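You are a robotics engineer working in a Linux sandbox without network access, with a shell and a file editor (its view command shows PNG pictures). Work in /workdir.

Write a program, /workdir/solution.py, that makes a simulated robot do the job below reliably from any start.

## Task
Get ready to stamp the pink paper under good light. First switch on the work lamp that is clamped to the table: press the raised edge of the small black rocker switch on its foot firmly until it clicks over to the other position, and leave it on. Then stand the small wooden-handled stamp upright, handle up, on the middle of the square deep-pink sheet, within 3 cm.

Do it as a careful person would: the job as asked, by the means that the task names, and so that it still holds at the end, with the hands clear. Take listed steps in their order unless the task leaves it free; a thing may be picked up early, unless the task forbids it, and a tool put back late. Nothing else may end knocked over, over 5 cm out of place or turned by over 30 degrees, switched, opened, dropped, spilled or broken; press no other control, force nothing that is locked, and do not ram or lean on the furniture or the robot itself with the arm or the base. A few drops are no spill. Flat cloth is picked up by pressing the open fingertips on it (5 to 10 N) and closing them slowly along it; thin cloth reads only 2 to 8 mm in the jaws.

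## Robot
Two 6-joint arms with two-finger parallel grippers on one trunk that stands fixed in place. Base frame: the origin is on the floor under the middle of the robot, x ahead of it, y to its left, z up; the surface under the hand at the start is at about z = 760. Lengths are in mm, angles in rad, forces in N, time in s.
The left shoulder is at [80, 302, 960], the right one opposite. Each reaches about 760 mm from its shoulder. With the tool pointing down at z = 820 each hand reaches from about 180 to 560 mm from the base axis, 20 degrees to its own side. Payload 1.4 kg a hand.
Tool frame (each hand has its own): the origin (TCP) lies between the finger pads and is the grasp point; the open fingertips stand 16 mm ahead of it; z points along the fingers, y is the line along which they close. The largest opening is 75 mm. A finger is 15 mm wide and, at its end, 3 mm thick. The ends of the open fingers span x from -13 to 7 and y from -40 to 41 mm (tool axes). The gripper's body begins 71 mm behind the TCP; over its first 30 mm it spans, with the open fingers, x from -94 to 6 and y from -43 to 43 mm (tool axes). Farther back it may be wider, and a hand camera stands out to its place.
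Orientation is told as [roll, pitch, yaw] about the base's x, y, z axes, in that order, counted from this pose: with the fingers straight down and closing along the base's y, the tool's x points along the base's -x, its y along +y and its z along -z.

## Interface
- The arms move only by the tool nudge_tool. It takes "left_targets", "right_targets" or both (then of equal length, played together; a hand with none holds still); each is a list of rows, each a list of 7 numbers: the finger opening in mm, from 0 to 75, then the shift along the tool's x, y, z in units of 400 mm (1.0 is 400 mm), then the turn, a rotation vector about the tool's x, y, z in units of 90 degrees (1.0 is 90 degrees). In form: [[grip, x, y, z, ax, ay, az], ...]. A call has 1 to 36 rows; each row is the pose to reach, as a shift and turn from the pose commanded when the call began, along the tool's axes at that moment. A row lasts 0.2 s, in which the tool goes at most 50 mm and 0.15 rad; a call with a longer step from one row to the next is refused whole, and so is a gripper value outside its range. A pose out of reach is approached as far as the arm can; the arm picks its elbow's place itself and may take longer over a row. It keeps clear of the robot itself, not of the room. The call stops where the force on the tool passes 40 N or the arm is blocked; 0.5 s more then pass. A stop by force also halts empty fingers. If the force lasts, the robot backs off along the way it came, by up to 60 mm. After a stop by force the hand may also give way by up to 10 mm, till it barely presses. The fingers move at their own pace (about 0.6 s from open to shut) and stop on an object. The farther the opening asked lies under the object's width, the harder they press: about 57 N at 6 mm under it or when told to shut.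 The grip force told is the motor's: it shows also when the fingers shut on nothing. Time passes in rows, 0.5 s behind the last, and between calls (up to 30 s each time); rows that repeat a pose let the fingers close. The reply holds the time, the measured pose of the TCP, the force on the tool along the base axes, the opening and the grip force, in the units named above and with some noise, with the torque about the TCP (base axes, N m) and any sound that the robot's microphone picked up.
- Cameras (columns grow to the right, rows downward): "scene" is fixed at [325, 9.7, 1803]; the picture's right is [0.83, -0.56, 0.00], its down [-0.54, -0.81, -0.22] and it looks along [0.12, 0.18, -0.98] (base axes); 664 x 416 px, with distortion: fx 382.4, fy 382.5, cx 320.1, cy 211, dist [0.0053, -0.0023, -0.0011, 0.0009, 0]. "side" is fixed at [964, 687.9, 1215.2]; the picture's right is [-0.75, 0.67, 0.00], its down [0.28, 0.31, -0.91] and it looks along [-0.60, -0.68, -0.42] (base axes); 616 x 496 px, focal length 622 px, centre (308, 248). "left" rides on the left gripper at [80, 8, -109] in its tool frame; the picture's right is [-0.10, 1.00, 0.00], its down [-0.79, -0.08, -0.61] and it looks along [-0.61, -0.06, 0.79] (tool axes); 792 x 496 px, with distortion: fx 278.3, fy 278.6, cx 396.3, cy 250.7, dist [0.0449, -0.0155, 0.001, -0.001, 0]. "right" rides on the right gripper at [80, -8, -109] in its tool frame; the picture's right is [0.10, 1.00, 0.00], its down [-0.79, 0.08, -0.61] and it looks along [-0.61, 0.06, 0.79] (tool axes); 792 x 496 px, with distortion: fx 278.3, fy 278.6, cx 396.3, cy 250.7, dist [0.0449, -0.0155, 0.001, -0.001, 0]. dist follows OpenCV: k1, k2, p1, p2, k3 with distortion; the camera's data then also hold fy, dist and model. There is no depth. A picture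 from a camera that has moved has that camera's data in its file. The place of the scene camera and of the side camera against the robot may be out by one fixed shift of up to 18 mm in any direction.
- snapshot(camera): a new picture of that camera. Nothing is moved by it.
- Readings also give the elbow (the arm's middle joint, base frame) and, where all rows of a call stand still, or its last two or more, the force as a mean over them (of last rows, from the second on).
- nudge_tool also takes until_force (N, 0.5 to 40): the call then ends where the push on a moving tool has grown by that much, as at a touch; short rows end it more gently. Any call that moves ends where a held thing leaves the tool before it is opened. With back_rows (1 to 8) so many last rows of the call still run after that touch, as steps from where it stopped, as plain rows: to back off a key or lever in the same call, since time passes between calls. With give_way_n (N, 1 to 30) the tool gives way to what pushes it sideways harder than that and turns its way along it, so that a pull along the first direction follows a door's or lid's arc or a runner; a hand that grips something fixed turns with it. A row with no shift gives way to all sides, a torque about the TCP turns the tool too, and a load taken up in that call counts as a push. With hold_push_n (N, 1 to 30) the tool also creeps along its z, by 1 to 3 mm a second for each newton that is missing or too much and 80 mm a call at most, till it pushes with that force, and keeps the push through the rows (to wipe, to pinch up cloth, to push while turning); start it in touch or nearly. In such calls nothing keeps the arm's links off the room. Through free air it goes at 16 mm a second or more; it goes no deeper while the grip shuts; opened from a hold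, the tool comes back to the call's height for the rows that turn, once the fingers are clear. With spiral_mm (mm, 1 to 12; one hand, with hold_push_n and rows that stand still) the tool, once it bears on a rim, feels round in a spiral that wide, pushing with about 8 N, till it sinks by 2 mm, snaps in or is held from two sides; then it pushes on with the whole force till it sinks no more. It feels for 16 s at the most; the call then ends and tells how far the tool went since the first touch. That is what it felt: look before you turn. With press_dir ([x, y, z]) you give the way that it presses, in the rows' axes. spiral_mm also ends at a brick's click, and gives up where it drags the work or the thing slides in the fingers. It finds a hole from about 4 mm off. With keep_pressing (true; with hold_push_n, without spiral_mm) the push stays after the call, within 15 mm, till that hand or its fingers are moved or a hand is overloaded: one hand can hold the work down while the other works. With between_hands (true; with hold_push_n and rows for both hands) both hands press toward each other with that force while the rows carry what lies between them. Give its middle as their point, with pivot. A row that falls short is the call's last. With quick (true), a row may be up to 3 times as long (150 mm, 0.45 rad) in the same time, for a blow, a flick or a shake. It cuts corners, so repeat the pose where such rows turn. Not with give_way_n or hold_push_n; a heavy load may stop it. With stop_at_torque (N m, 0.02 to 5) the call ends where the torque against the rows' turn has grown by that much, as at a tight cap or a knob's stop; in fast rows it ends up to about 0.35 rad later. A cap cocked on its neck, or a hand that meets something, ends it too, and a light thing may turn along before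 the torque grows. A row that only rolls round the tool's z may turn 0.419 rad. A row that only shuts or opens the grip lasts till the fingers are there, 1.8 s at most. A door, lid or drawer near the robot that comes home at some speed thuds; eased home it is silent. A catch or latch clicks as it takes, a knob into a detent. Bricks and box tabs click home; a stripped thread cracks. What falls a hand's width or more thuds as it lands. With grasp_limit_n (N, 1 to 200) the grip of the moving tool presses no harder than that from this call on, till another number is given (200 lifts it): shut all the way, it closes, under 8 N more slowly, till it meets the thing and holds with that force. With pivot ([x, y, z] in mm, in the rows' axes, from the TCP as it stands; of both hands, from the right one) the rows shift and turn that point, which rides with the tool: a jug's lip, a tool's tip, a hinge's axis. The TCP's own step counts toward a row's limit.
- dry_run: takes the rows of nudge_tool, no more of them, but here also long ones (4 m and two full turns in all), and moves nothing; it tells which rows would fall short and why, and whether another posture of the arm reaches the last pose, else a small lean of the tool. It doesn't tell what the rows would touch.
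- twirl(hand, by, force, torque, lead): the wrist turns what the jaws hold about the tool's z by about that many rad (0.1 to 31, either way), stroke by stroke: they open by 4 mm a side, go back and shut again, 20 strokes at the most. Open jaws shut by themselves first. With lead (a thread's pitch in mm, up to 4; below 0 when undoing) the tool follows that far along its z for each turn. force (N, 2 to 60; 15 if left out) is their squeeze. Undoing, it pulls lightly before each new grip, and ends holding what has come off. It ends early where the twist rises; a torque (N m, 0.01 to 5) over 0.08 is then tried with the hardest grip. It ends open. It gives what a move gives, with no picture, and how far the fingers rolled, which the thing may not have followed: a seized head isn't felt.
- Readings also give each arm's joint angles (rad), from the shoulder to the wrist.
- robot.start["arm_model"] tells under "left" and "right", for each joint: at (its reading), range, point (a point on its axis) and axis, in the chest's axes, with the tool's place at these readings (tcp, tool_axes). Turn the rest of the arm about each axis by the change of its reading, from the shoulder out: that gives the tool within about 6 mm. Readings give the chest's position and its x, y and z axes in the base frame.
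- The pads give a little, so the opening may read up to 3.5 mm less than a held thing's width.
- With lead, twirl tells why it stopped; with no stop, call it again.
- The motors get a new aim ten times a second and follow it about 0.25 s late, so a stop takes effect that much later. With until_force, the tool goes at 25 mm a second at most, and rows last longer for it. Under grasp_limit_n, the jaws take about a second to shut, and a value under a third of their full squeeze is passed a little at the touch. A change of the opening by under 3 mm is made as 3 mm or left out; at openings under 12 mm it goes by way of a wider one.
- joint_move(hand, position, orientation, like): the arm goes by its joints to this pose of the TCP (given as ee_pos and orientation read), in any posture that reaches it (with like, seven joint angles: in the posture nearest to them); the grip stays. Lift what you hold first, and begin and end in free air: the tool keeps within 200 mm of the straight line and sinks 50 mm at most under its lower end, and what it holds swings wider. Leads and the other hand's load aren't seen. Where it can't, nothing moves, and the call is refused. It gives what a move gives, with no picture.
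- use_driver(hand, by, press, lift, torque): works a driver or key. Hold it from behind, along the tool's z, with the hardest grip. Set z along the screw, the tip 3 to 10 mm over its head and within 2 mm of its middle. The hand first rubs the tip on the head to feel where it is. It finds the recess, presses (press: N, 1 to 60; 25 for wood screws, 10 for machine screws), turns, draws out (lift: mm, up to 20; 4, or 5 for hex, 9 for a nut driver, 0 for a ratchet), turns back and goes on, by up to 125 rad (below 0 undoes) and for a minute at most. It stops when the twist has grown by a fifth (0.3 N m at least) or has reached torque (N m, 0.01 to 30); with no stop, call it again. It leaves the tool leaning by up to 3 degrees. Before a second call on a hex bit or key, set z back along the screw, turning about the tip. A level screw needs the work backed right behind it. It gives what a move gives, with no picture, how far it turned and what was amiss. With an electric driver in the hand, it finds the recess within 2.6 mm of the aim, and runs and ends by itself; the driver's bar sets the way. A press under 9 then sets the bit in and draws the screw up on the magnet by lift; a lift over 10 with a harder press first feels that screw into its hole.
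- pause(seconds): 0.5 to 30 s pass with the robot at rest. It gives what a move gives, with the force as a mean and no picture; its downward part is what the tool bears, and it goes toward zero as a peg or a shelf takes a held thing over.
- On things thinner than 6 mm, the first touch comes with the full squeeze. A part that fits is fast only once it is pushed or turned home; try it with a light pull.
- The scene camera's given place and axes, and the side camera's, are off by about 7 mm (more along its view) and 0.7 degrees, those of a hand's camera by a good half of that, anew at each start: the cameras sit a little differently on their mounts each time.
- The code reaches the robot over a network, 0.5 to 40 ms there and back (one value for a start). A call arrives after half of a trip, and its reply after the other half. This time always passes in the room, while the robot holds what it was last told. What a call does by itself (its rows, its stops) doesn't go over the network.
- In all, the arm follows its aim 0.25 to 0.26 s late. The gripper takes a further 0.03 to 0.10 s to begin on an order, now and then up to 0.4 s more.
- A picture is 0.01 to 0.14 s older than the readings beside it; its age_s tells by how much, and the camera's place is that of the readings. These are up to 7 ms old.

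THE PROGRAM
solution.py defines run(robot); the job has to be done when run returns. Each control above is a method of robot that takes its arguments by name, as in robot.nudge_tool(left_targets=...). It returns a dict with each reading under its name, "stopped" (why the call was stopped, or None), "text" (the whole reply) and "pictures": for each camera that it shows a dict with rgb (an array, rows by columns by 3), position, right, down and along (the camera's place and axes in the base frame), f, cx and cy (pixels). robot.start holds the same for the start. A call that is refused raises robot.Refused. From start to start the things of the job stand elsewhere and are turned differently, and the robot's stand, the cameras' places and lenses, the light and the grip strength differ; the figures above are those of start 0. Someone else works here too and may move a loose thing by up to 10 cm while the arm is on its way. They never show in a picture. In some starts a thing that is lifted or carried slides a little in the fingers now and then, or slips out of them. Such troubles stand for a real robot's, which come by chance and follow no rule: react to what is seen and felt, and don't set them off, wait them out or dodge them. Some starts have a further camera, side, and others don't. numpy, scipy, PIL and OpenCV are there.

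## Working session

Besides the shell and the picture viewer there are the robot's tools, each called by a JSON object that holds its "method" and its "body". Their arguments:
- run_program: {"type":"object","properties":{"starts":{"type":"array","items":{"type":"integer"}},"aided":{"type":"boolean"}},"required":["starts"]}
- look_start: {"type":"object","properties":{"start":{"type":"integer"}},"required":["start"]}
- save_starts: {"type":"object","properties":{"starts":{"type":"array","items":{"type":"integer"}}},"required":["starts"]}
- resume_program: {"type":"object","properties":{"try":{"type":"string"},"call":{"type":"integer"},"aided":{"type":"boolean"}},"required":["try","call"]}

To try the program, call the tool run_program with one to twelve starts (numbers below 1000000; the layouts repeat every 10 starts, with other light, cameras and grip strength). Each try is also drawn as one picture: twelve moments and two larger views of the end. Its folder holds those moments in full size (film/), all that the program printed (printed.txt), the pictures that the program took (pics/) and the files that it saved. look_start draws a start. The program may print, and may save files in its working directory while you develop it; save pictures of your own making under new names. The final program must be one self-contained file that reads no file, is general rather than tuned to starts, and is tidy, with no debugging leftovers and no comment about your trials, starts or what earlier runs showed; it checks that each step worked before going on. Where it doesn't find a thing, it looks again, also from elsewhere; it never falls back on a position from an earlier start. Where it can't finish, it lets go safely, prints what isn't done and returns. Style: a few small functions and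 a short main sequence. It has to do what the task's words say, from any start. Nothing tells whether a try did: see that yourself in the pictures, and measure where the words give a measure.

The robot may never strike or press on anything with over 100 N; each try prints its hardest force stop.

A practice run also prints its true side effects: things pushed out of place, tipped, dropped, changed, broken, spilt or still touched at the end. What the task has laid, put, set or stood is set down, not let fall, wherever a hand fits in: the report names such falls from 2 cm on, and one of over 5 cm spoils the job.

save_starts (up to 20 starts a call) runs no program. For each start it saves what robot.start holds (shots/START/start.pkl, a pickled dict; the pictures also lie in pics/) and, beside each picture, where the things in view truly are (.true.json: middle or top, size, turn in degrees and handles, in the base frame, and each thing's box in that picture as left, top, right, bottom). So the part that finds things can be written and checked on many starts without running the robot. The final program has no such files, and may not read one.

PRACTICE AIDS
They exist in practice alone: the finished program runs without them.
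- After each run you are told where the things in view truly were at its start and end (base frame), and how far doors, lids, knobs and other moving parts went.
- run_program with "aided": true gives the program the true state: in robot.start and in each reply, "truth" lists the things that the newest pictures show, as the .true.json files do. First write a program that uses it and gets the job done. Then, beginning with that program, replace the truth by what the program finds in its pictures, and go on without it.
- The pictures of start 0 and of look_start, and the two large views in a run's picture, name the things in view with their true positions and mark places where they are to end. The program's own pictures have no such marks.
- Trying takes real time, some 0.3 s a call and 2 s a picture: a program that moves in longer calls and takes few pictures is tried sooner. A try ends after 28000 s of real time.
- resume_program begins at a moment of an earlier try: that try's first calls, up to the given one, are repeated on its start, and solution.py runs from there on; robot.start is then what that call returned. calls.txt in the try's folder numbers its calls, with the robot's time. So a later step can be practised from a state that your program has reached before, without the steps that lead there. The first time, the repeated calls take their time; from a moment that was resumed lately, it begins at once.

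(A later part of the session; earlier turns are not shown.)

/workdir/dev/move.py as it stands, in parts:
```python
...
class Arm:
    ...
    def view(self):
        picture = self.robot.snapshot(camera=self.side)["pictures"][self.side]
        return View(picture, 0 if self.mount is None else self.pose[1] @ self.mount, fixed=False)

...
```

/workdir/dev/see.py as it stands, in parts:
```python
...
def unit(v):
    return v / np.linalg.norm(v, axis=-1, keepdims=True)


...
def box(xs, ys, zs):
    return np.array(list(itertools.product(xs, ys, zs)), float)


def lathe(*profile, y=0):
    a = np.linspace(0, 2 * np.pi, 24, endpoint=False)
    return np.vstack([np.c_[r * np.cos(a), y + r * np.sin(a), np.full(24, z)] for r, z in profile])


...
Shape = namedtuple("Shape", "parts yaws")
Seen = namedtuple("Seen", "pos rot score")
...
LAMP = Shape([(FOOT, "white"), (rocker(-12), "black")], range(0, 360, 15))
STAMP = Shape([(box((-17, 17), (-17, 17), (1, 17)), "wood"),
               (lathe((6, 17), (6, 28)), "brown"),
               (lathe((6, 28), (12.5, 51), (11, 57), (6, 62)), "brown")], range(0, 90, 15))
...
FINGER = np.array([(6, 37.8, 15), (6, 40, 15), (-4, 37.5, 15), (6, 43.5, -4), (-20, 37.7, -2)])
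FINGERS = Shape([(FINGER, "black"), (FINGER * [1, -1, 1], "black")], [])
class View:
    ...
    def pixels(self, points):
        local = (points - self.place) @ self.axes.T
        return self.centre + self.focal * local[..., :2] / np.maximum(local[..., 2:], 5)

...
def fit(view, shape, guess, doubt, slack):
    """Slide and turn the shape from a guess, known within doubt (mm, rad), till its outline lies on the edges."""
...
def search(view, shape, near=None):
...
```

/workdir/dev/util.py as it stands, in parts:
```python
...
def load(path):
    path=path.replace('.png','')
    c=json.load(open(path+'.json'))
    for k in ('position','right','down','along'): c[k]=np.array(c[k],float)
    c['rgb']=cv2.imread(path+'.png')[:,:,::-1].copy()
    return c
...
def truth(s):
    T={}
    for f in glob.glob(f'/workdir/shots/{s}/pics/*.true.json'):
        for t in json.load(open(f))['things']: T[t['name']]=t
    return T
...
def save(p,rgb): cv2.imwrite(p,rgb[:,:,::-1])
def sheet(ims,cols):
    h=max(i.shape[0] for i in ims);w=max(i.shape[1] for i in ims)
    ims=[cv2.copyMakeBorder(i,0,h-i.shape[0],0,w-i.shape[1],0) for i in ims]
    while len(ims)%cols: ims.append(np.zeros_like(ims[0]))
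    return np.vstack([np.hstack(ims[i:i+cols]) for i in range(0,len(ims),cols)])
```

View /tmp/a.png

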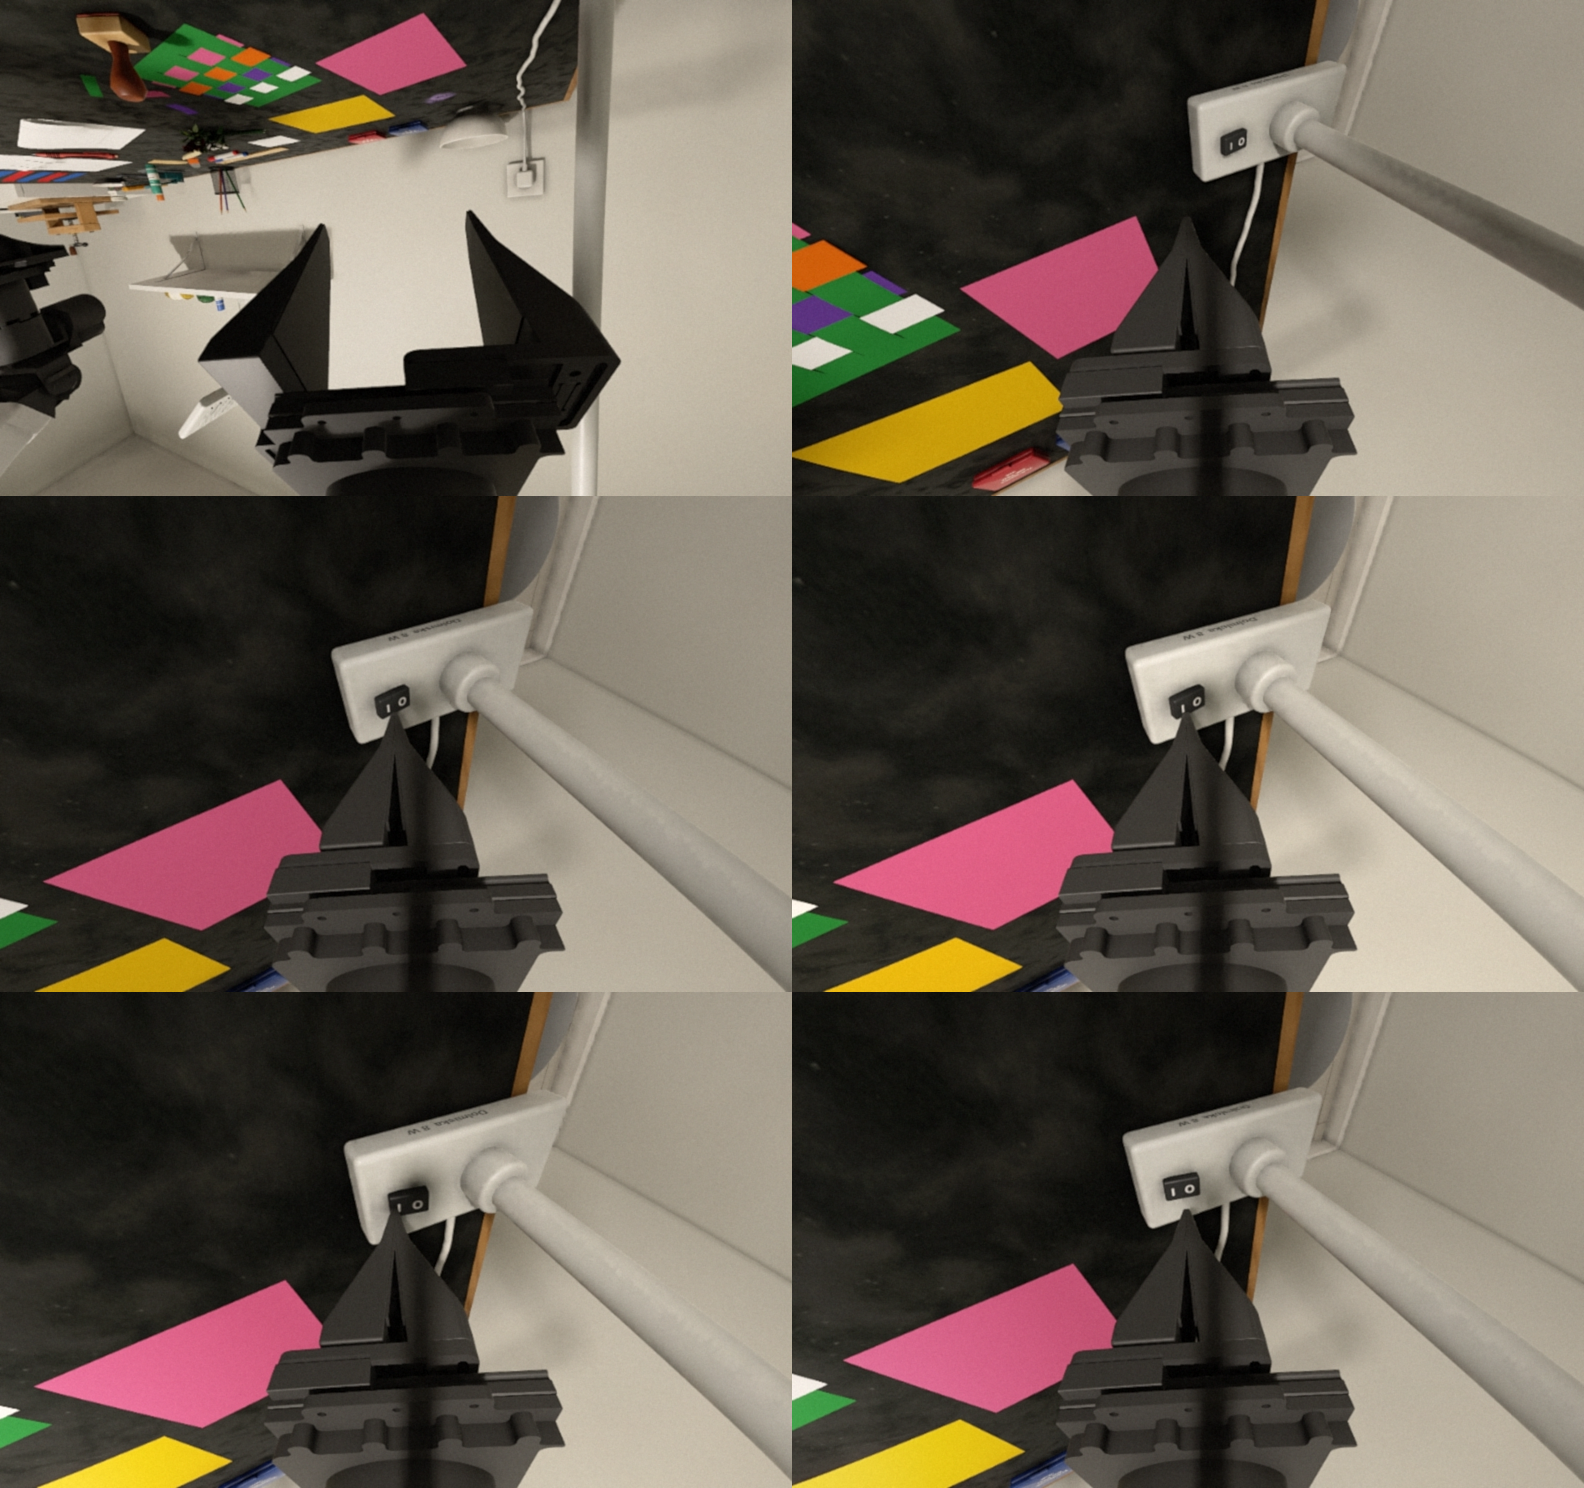

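View /tmp/b.png

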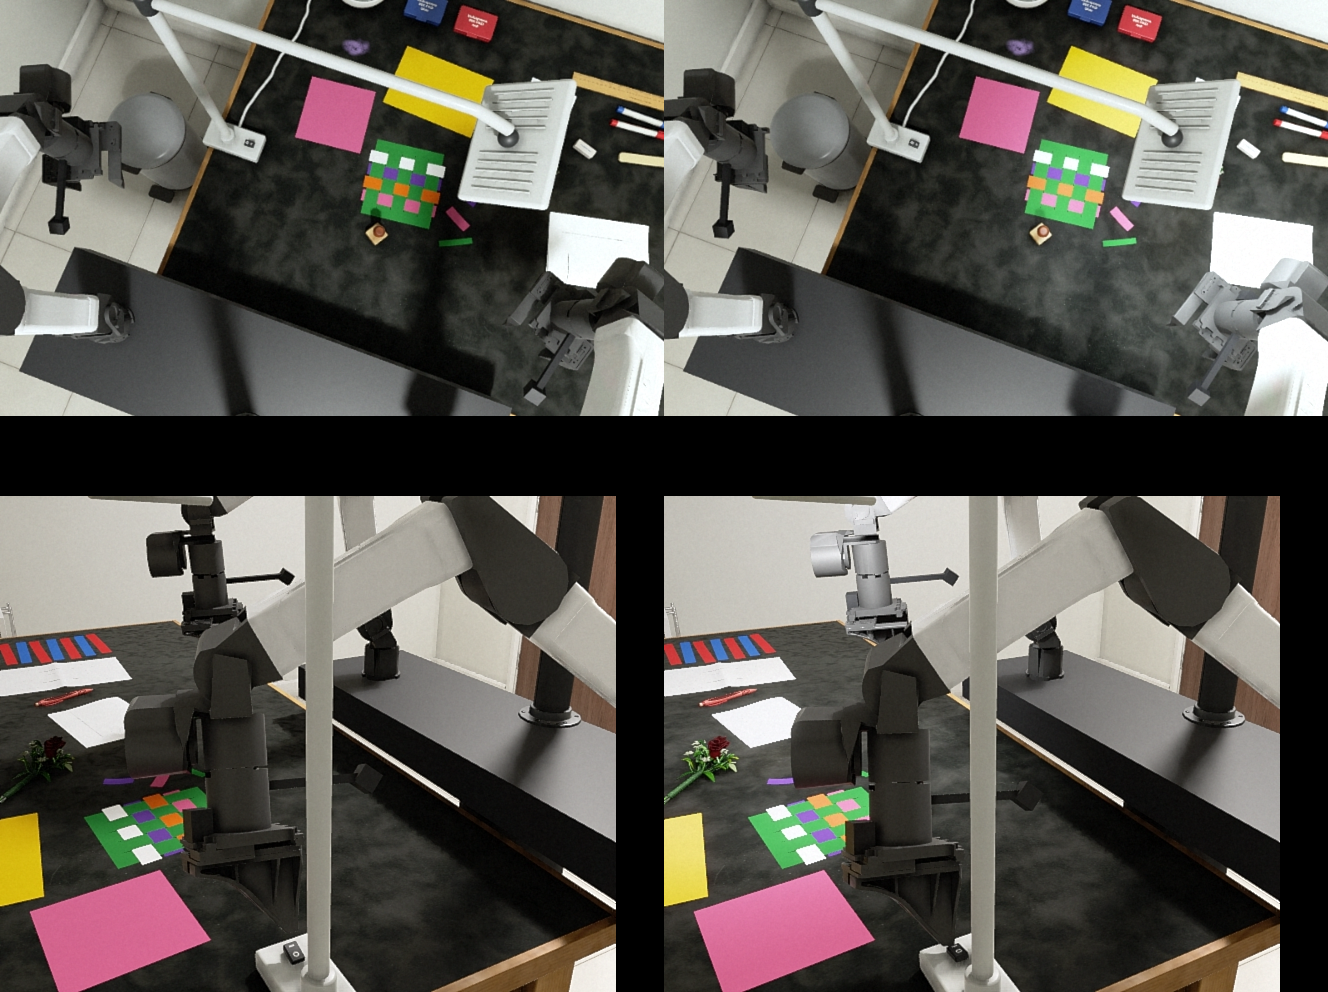

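```bash
cd /workdir/dev; cat runs 2>/dev/null; head -c 900 ../runs/003_start1/pics/006_left.json; echo; head -12 ../runs/003_start1/calls.txt | cut -c1-200
cat > ov.py <<'E'
from util import *
from see import *
np.set_printoptions(precision=2,suppress=True,linewidth=200)
def toolpose(c,side):
    s=1 if side=='left' else -1
    r=np.array([-0.10*s,1.0,0]);al=np.array([-0.61,-0.06*s,0.79])
    al=unit(al); r=unit(r-al*(r@al)); d=np.cross(al,r)
    A=np.array([r,d,al]); W=np.array([c['right'],c['down'],c['along']])
    rot=W.T@A
    return c['position']-rot@np.array([80,8*s,-109]),rot
def overlay(view,shapes,centre,half=50,k=5,gamma=.6):
    u=view.pixels(centre); x0,y0=int(u[0]-half),int(u[1]-half)
    im=cv2.warpAffine(np.clip(view.rgb,0,255),np.float32([[k,0,-k*x0+(k-1)/2],[0,k,-k*y0+(k-1)/2]]),(2*half*k,2*half*k),flags=cv2.INTER_CUBIC)
    im=(255*(np.clip(im,0,255)/255)**gamma).astype(np.uint8)
    for shape,seen,col in shapes:
        for corners,_ in shape.parts:
            p=(view.pixels(seen.pos+corners@seen.rot.T)-[x0,y0])*k+(k-1)/2
            cv2.polylines(im,[cv2.convexHull(np.round(p).astype(np.int32))],True,col,1)
    return im
if __name__=='__main__':
    c=load('../runs/003_start1/pics/006_left'); v=View(c,0,False); pos,rot=toolpose(c,'left')
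    f=fit(v,FINGERS,Seen(pos,rot,0),[6,6,6,.005,.005,.005],8); print(rot.T@(pos-f.pos),f.score)
    ims=[overlay(v,[(FINGERS,Seen(pos,rot,0),(255,0,0)),(FINGERS,f,(0,255,0))],pos+rot@[0,s*38,5]) for s in(-1,1)]
    mount=rot.T@(pos-f.pos)
    lamp=Seen(np.array([480.6,211,756.6]),np.eye(3),1)
    for n in ('009','018','031','036'):
        c=load(f'../runs/003_start1/pics/{n}_left'); pos,rot=toolpose(c,'left'); v=View(c,rot@mount,False)
        l=search(v,LAMP,lamp); print(l.pos,l.score)
        CL=Shape([(FINGER-[0,37.5,0],'black'),((FINGER-[0,37.5,0])*[1,-1,1],'black')],[])
        ims.append(overlay(v,[(LAMP,l,(0,255,0)),(CL,Seen(pos,rot,0),(255,0,0))],l.pos+[0,0,25]))
    save('/tmp/a.png',sheet(ims,3))
E
python3 ov.py
```

```text
{"position": [239.3, 224.2, 933.6], "right": [0.4617, 0.8848, 0.0642], "down": [-0.1761, 0.0205, 0.9841], "along": [0.8694, -0.4657, 0.1653], "f": 278.3, "cx": 396.3, "cy": 250.7, "fy": 278.6, "dist": [0.0449, -0.0155, 0.001, -0.001, 0], "model": "radial", "age_s": 0.039}
1 3.6 s nudge_tool
2 5.7 s nudge_tool
3 5.7 s snapshot
4 10.2 s nudge_tool
5 10.2 s snapshot
6 13.6 s nudge_tool
7 13.7 s snapshot
8 15.4 s nudge_tool
9 15.4 s snapshot
10 17.0 s nudge_tool
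11 17.0 s snapshot
12 18.5 s nudge_tool
[ 1.61  0.56 -3.69] 0.5075320619323316
[476.54 211.43 755.56] 0.8453738993580376
[481.38 210.76 758.18] 0.7288548530622582
[483.72 211.58 754.75] 0.7248819869428061
[481.1  210.74 758.09] 0.745391847492829
```

View /tmp/a.png

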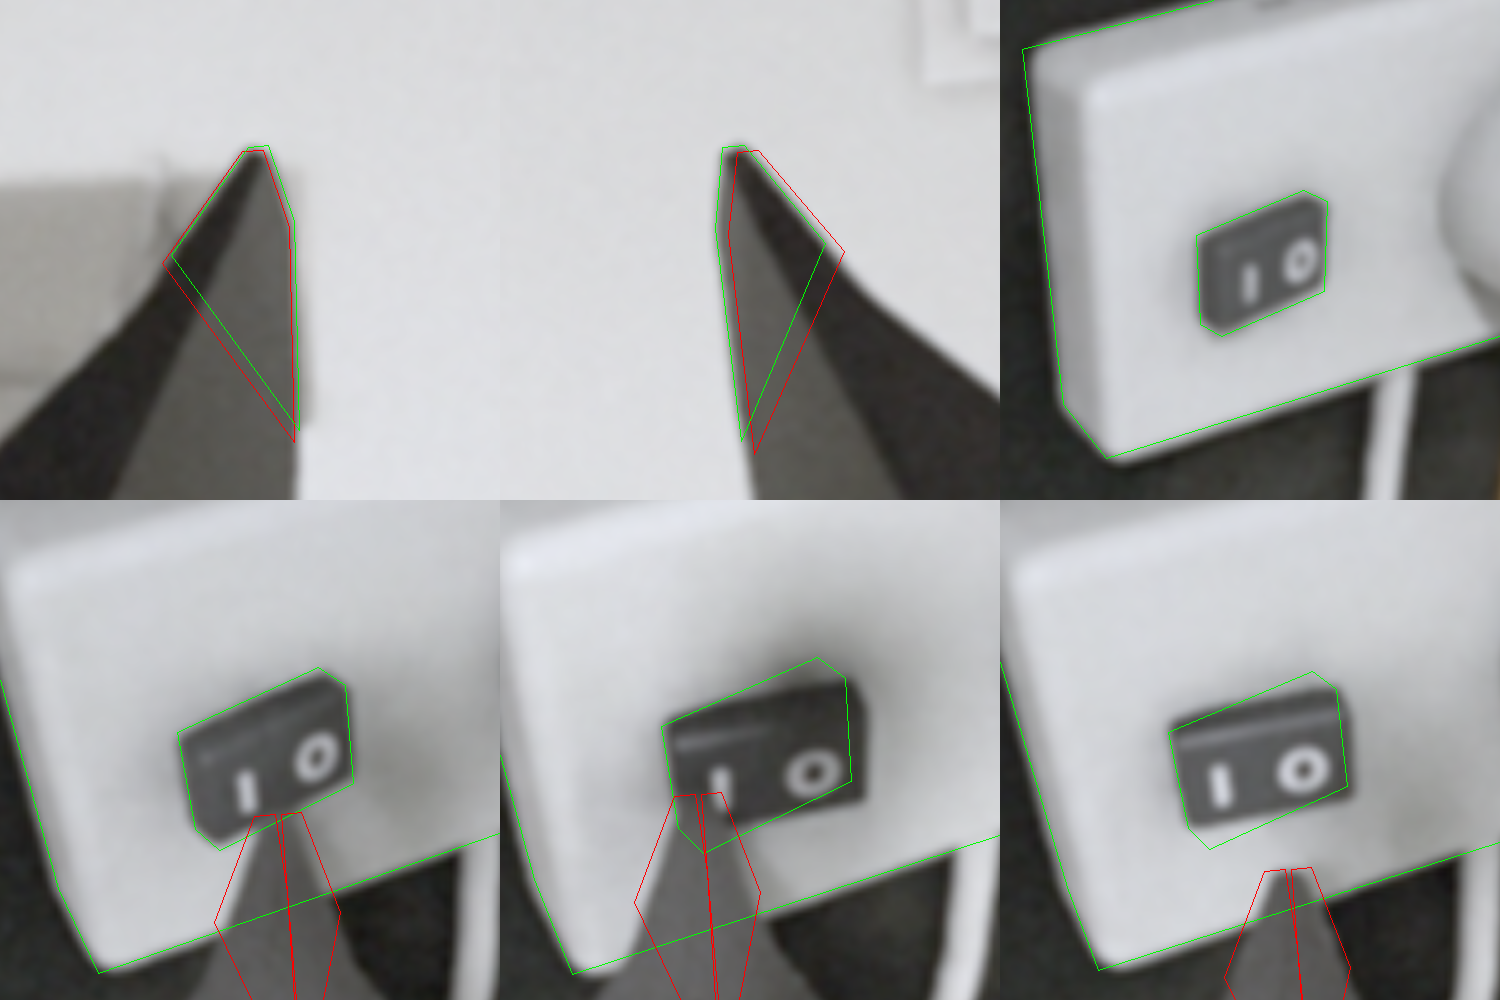

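```bash
cd /workdir/dev; cp see.py see_v1.py; cp move.py move_v1.py; cat tsee.py; python3 - <<'E'
import pickle,numpy as np
for s in range(20):
    d=pickle.load(open(f'/workdir/shots/{s}/start.pkl','rb'))
    print(s,d['left_ee_pos'],d['right_ee_pos'],np.round(d['left_orientation'],2),list(d['pictures']),d['pictures']['scene']['position'])
E
python3 -c "
from util import *
ims=[cv2.resize(load(f'../shots/{n}/pics/000_scene')['rgb'],(531,333)) for n in range(12)]
save('/tmp/a.png',sheet(ims,3))"
```

```text
from util import *
import see, time, sys
np.set_printoptions(precision=0,suppress=True,linewidth=220)
lo,hi=int(sys.argv[1]),int(sys.argv[2])
for s in range(lo,hi):
    T=truth(s%10)
    for name,shape in(('lamp switch',see.LAMP),('star stamp',see.STAMP),('pink sheet',see.SHEET)):
        out=[]
        for cam in('scene','side','left','right'):
            try: c=load(f'../shots/{s}/pics/000_{cam}')
            except FileNotFoundError: continue
            t=time.time(); v=see.View(c,0,cam in('scene','side')); r=see.search(v,shape)
            if r.score>0.2:
                e=r.pos-np.r_[T[name].get('pivot',T[name]['centre'])[:2],760]
                out.append(f"{cam[:2]} {r.score:.2f} {str(e):16s} y{np.degrees(np.arctan2(r.rot[1,0],r.rot[0,0])):4.0f}{'!!' if np.linalg.norm(e)>60 else '  '}")
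            else: out.append(f'{cam[:2]} -'.ljust(32))
        print(f'{s:2d}',name[:6],' | '.join(out))
0 [324.5, 334.8, 1016.6] [393.9, -302.2, 884.5] [-0.   -0.   -0.01] ['scene', 'right', 'left', 'side'] [ 325.     9.7 1803. ]
1 [302.1, 255.4, 1016.3] [399.0, -301.5, 884.6] [ 0. -0.  0.] ['scene', 'right', 'left', 'side'] [ 243.2  -38.6 1710. ]
2 [280.7, 279.6, 1016.1] [396.9, -299.5, 884.5] [ 0.01 -0.    0.  ] ['scene', 'right', 'left', 'side'] [ 298.  -173.4 1715. ]
3 [302.6, 144.4, 1016.6] [263.1, -73.3, 1017.2] [ 0. -0.  0.] ['scene', 'right', 'left', 'side'] [ 314.1 -297.7 1979.3]
4 [279.9, 435.9, 1015.4] [295.9, -149.2, 1016.3] [0.01 0.   0.  ] ['scene', 'right', 'left', 'side'] [ 248.   204.1 1816.4]
5 [282.2, 279.7, 1016.0] [268.6, -51.0, 1016.4] [ 0.01 -0.01  0.  ] ['scene', 'right', 'left', 'side'] [ 123.8  208.1 1681.8]
6 [259.7, 82.2, 1016.8] [297.4, -149.0, 1016.7] [-0.  0. -0.] ['scene', 'right', 'left', 'side'] [  77.7  195.4 2052.8]
7 [233.2, 492.7, 1014.6] [265.4, -60.8, 1017.2] [0.01 0.   0.  ] ['scene', 'right', 'left', 'side'] [ 142.6  214.4 1742.6]
8 [257.8, 300.1, 1015.7] [397.8, -302.0, 884.7] [ 0.01 -0.    0.  ] ['scene', 'right', 'left', 'side'] [ 201.8  125.6 1710.7]
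9 [275.0, 281.5, 1015.4] [396.6, -302.4, 884.5] [0.01 0.02 0.  ] ['scene', 'right', 'left', 'side'] [ 172.4 -154.2 1749.9]
10 [323.0, 345.9, 1016.7] [393.6, -303.1, 884.3] [ 0.   -0.   -0.01] ['scene', 'right', 'left', 'side'] [ 229.1 -147.9 1760.3]
11 [321.9, 228.9, 1016.7] [265.0, -62.3, 1017.6] [ 0. -0.  0.] ['scene', 'right', 'left', 'side'] [ 447.2  197.7 1687.6]
12 [317.5, 234.5, 1016.6] [396.6, -297.3, 884.6] [-0. -0.  0.] ['scene', 'right', 'left', 'side'] [ 387.3 -283.5 1702.1]
13 [253.3, 104.5, 1016.4] [260.9, -80.4, 1017.0] [ 0. -0. -0.] ['scene', 'right', 'left', 'side'] [ 666.2 -238.4 1628. ]
14 [258.7, 81.4, 1016.8] [288.7, -162.9, 1016.2] [ 0.    0.01 -0.  ] ['scene', 'right', 'left', 'side'] [ 714.5  -38.9 1698.9]
15 [285.7, 275.6, 1016.1] [396.6, -302.5, 884.2] [ 0.01 -0.01  0.  ] ['scene', 'right', 'left', 'side'] [ 113.6  -80.7 1687.6]
16 [278.0, 439.3, 1014.8] [277.4, -185.6, 1016.6] [ 0.01 -0.    0.  ] ['scene', 'right', 'left', 'side'] [ 202.2   35.  1823.3]
17 [233.2, 493.1, 1014.7] [258.7, -88.4, 1016.9] [0.01 0.   0.  ] ['scene', 'right', 'left', 'side'] [  40.5  360.1 2055.1]
18 [293.8, 262.6, 1016.3] [268.9, -36.3, 1017.5] [-0.01 -0.    0.  ] ['scene', 'right', 'left', 'side'] [ 534.2  -95.3 1638.8]
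19 [293.7, 303.8, 1015.2] [271.0, -36.1, 1014.9] [ 0.    0.02 -0.01] ['scene', 'right', 'left', 'side'] [ 248.7  125.9 1773.1]
```

View /tmp/a.png

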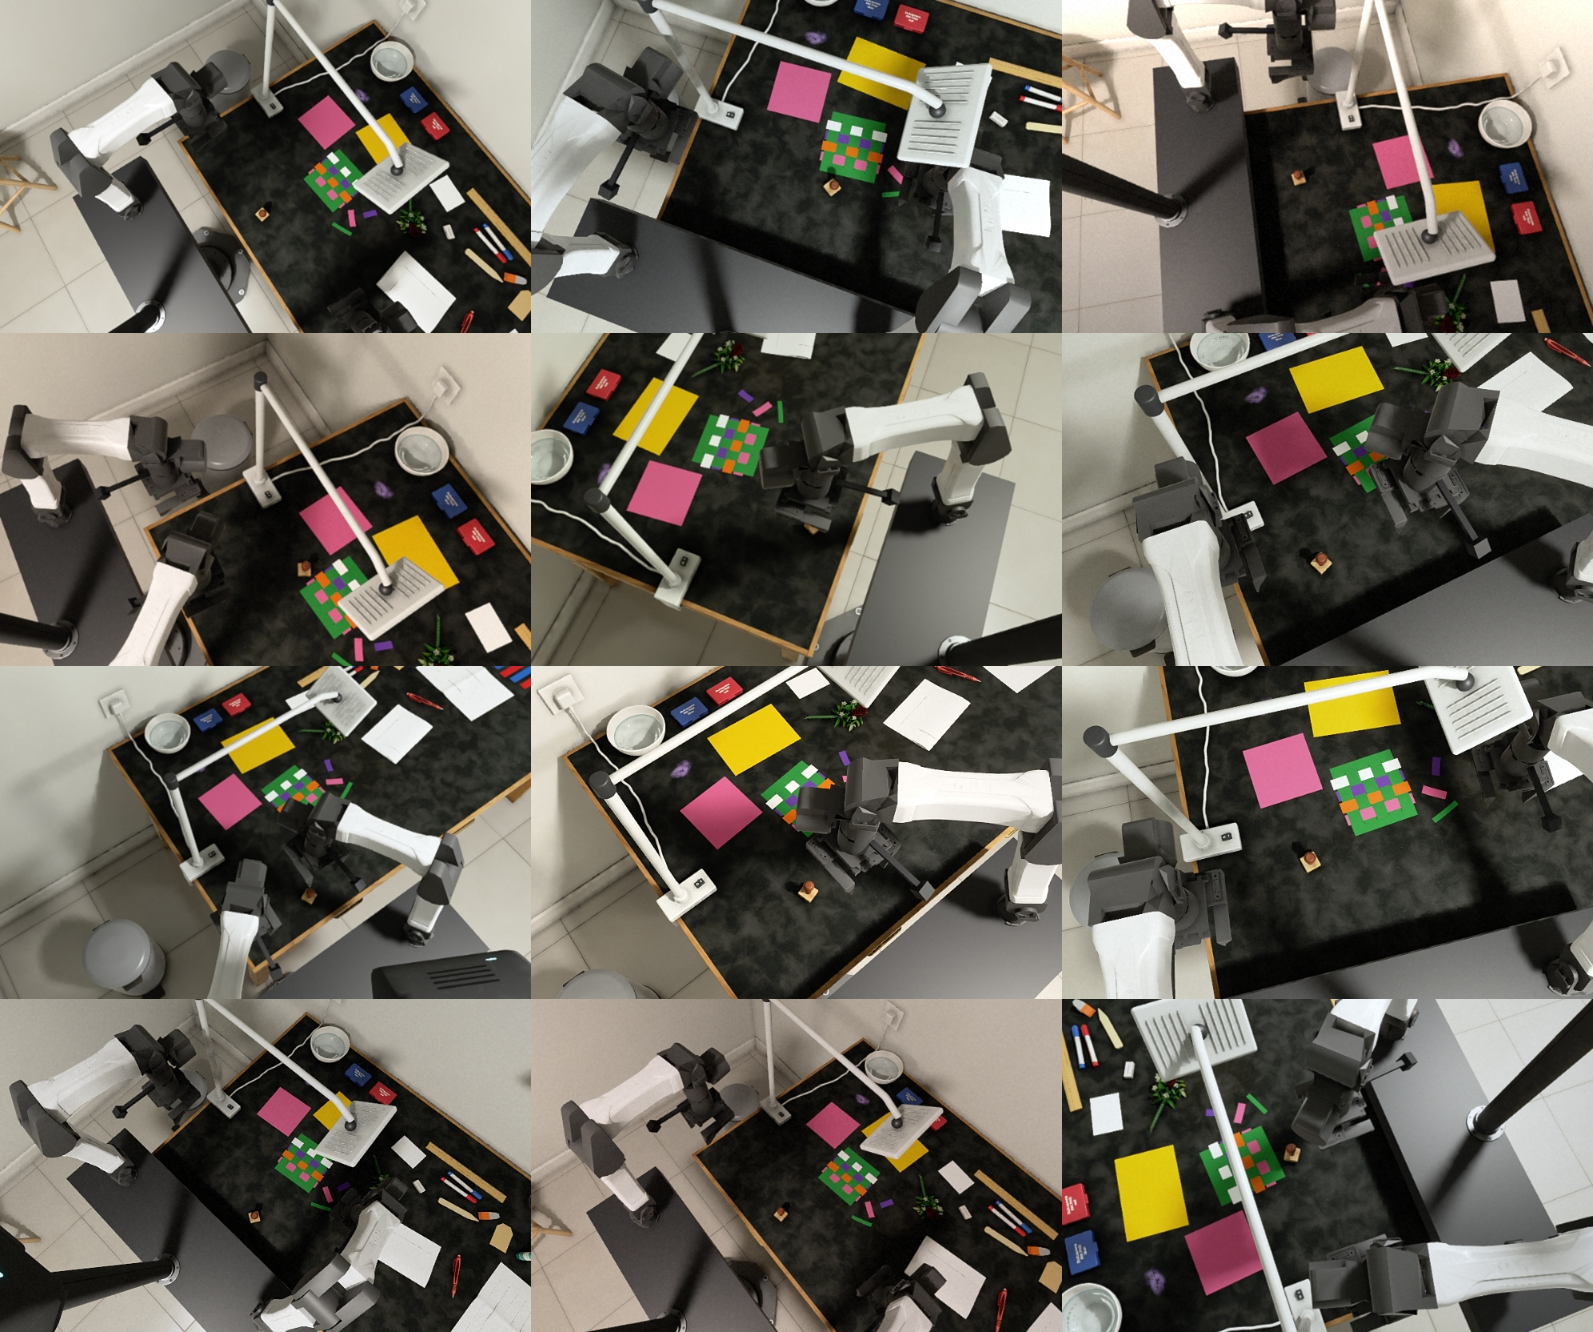

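```bash
cd /workdir/dev; cat > fp.py <<'E'
from ov import *
import see
ims=[]
for s in range(20):
    T=truth(s%10)
    for cam in('scene','left','right'):
        c=load(f'../shots/{s}/pics/000_{cam}'); v=View(c,0,cam=='scene'); r=search(v,LAMP)
        if r.score>0.3:
            e=np.linalg.norm(r.pos-np.r_[T['lamp switch']['pivot'][:2],760])
            if e>100 or r.score<0.7:
                im=overlay(v,[(LAMP,r,(0,255,0) if e<100 else (255,0,0))],r.pos+r.rot@[0,25,20],60,2,.8)
                cv2.putText(im,f'{s} {cam} {r.score:.2f} {e:.0f}',(3,15),0,.5,(255,255,0),1); ims.append(im)
save('/tmp/a.png',sheet(ims,6))
E
python3 fp.py
```

```text
(no output)
```

View /tmp/a.png

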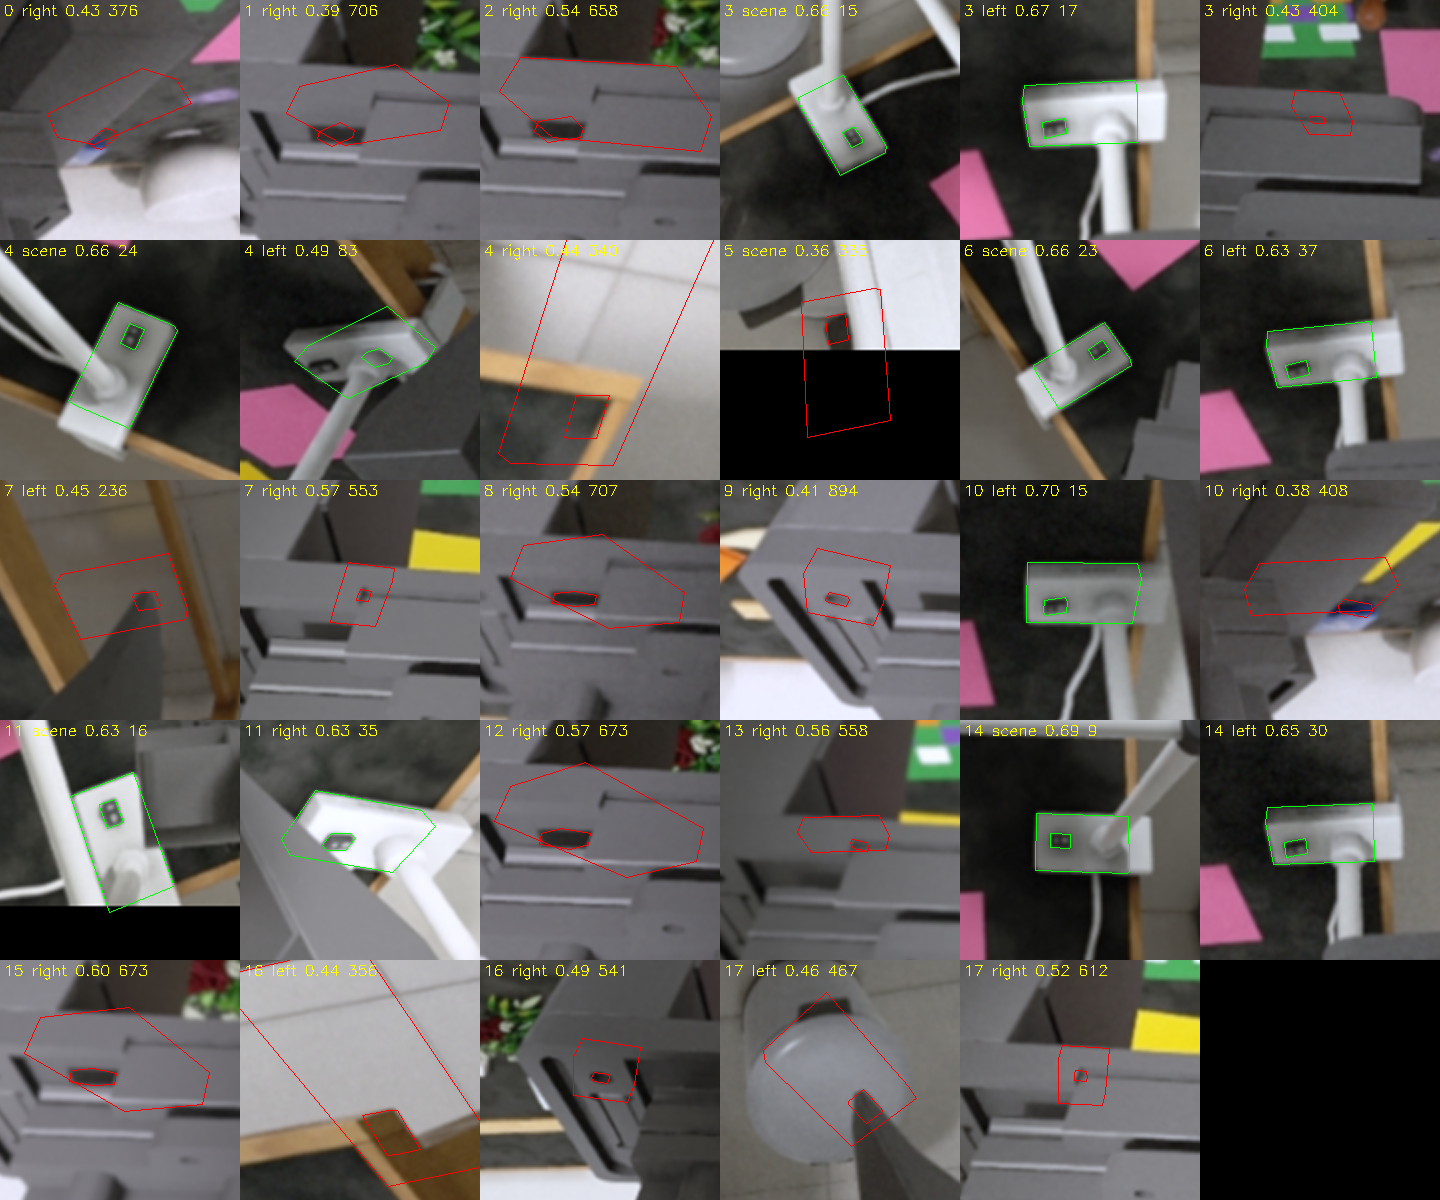

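```bash
cd /workdir/dev; cat > t1.py <<'E'
from ov import *
ims=[]
lamp=Seen(np.array([480.6,211,756.6]),np.eye(3),1)
L2=Shape([(box((-29,29),(-25,75),(0,20)),'white'),(box((-29,29),(75,95),(-40,20)),'white'),(lathe((9,20),(9,150),y=50),'white')],[])
for n in ('009','013'):
    c=load(f'../runs/003_start1/pics/{n}_left'); v=View(c,0,False)
    l=search(v,LAMP,lamp)
    ims.append(overlay(v,[(L2,l,(0,255,0))],l.pos+[0,40,25],125,2))
for s,cam in ((4,'scene'),(3,'left')):
    c=load(f'../shots/{s}/pics/000_{cam}'); v=View(c,0,cam=='scene'); l=search(v,LAMP)
    ims.append(overlay(v,[(L2,l,(0,255,0))],l.pos+[0,40,25],50,5))
c=load(f'../runs/003_start1/pics/006_left'); v=View(c,0,False); st=search(v,STAMP,Seen(np.array([394,-110,760.]),np.eye(3),1)); print(st)
ims.append(overlay(v,[(STAMP,st,(0,255,0))],st.pos+[0,0,25],62,4))
c=load(f'../shots/5/pics/000_right'); v=View(c,0,False); st=search(v,STAMP); print(st)
ims.append(overlay(v,[(STAMP,st,(0,255,0))],st.pos+[0,0,25],62,4))
save('/tmp/a.png',sheet(ims,3))
print(truth(1)['star stamp'])
E
python3 t1.py
```

```text
Seen(pos=array([ 378.41, -116.21,  762.56]), rot=array([[ 0.65, -0.76,  0.05],
       [ 0.76,  0.65, -0.02],
       [-0.02,  0.05,  1.  ]]), score=np.float64(0.8603183562924922))
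Seen(pos=array([308.06, 104.82, 756.51]), rot=array([[ 0.91, -0.42,  0.01],
       [ 0.42,  0.91,  0.01],
       [-0.02, -0.01,  1.  ]]), score=np.float64(0.8364673532616426))
{'name': 'star stamp', 'centre': [394.0, -110.0, 791.0], 'size': [34.0, 34.0, 62.0], 'yaw': -32.0, 'tilt': 0, 'foot_top_z': [760.0, 822.0], 'box': [88, 202, 144, 247]}
```

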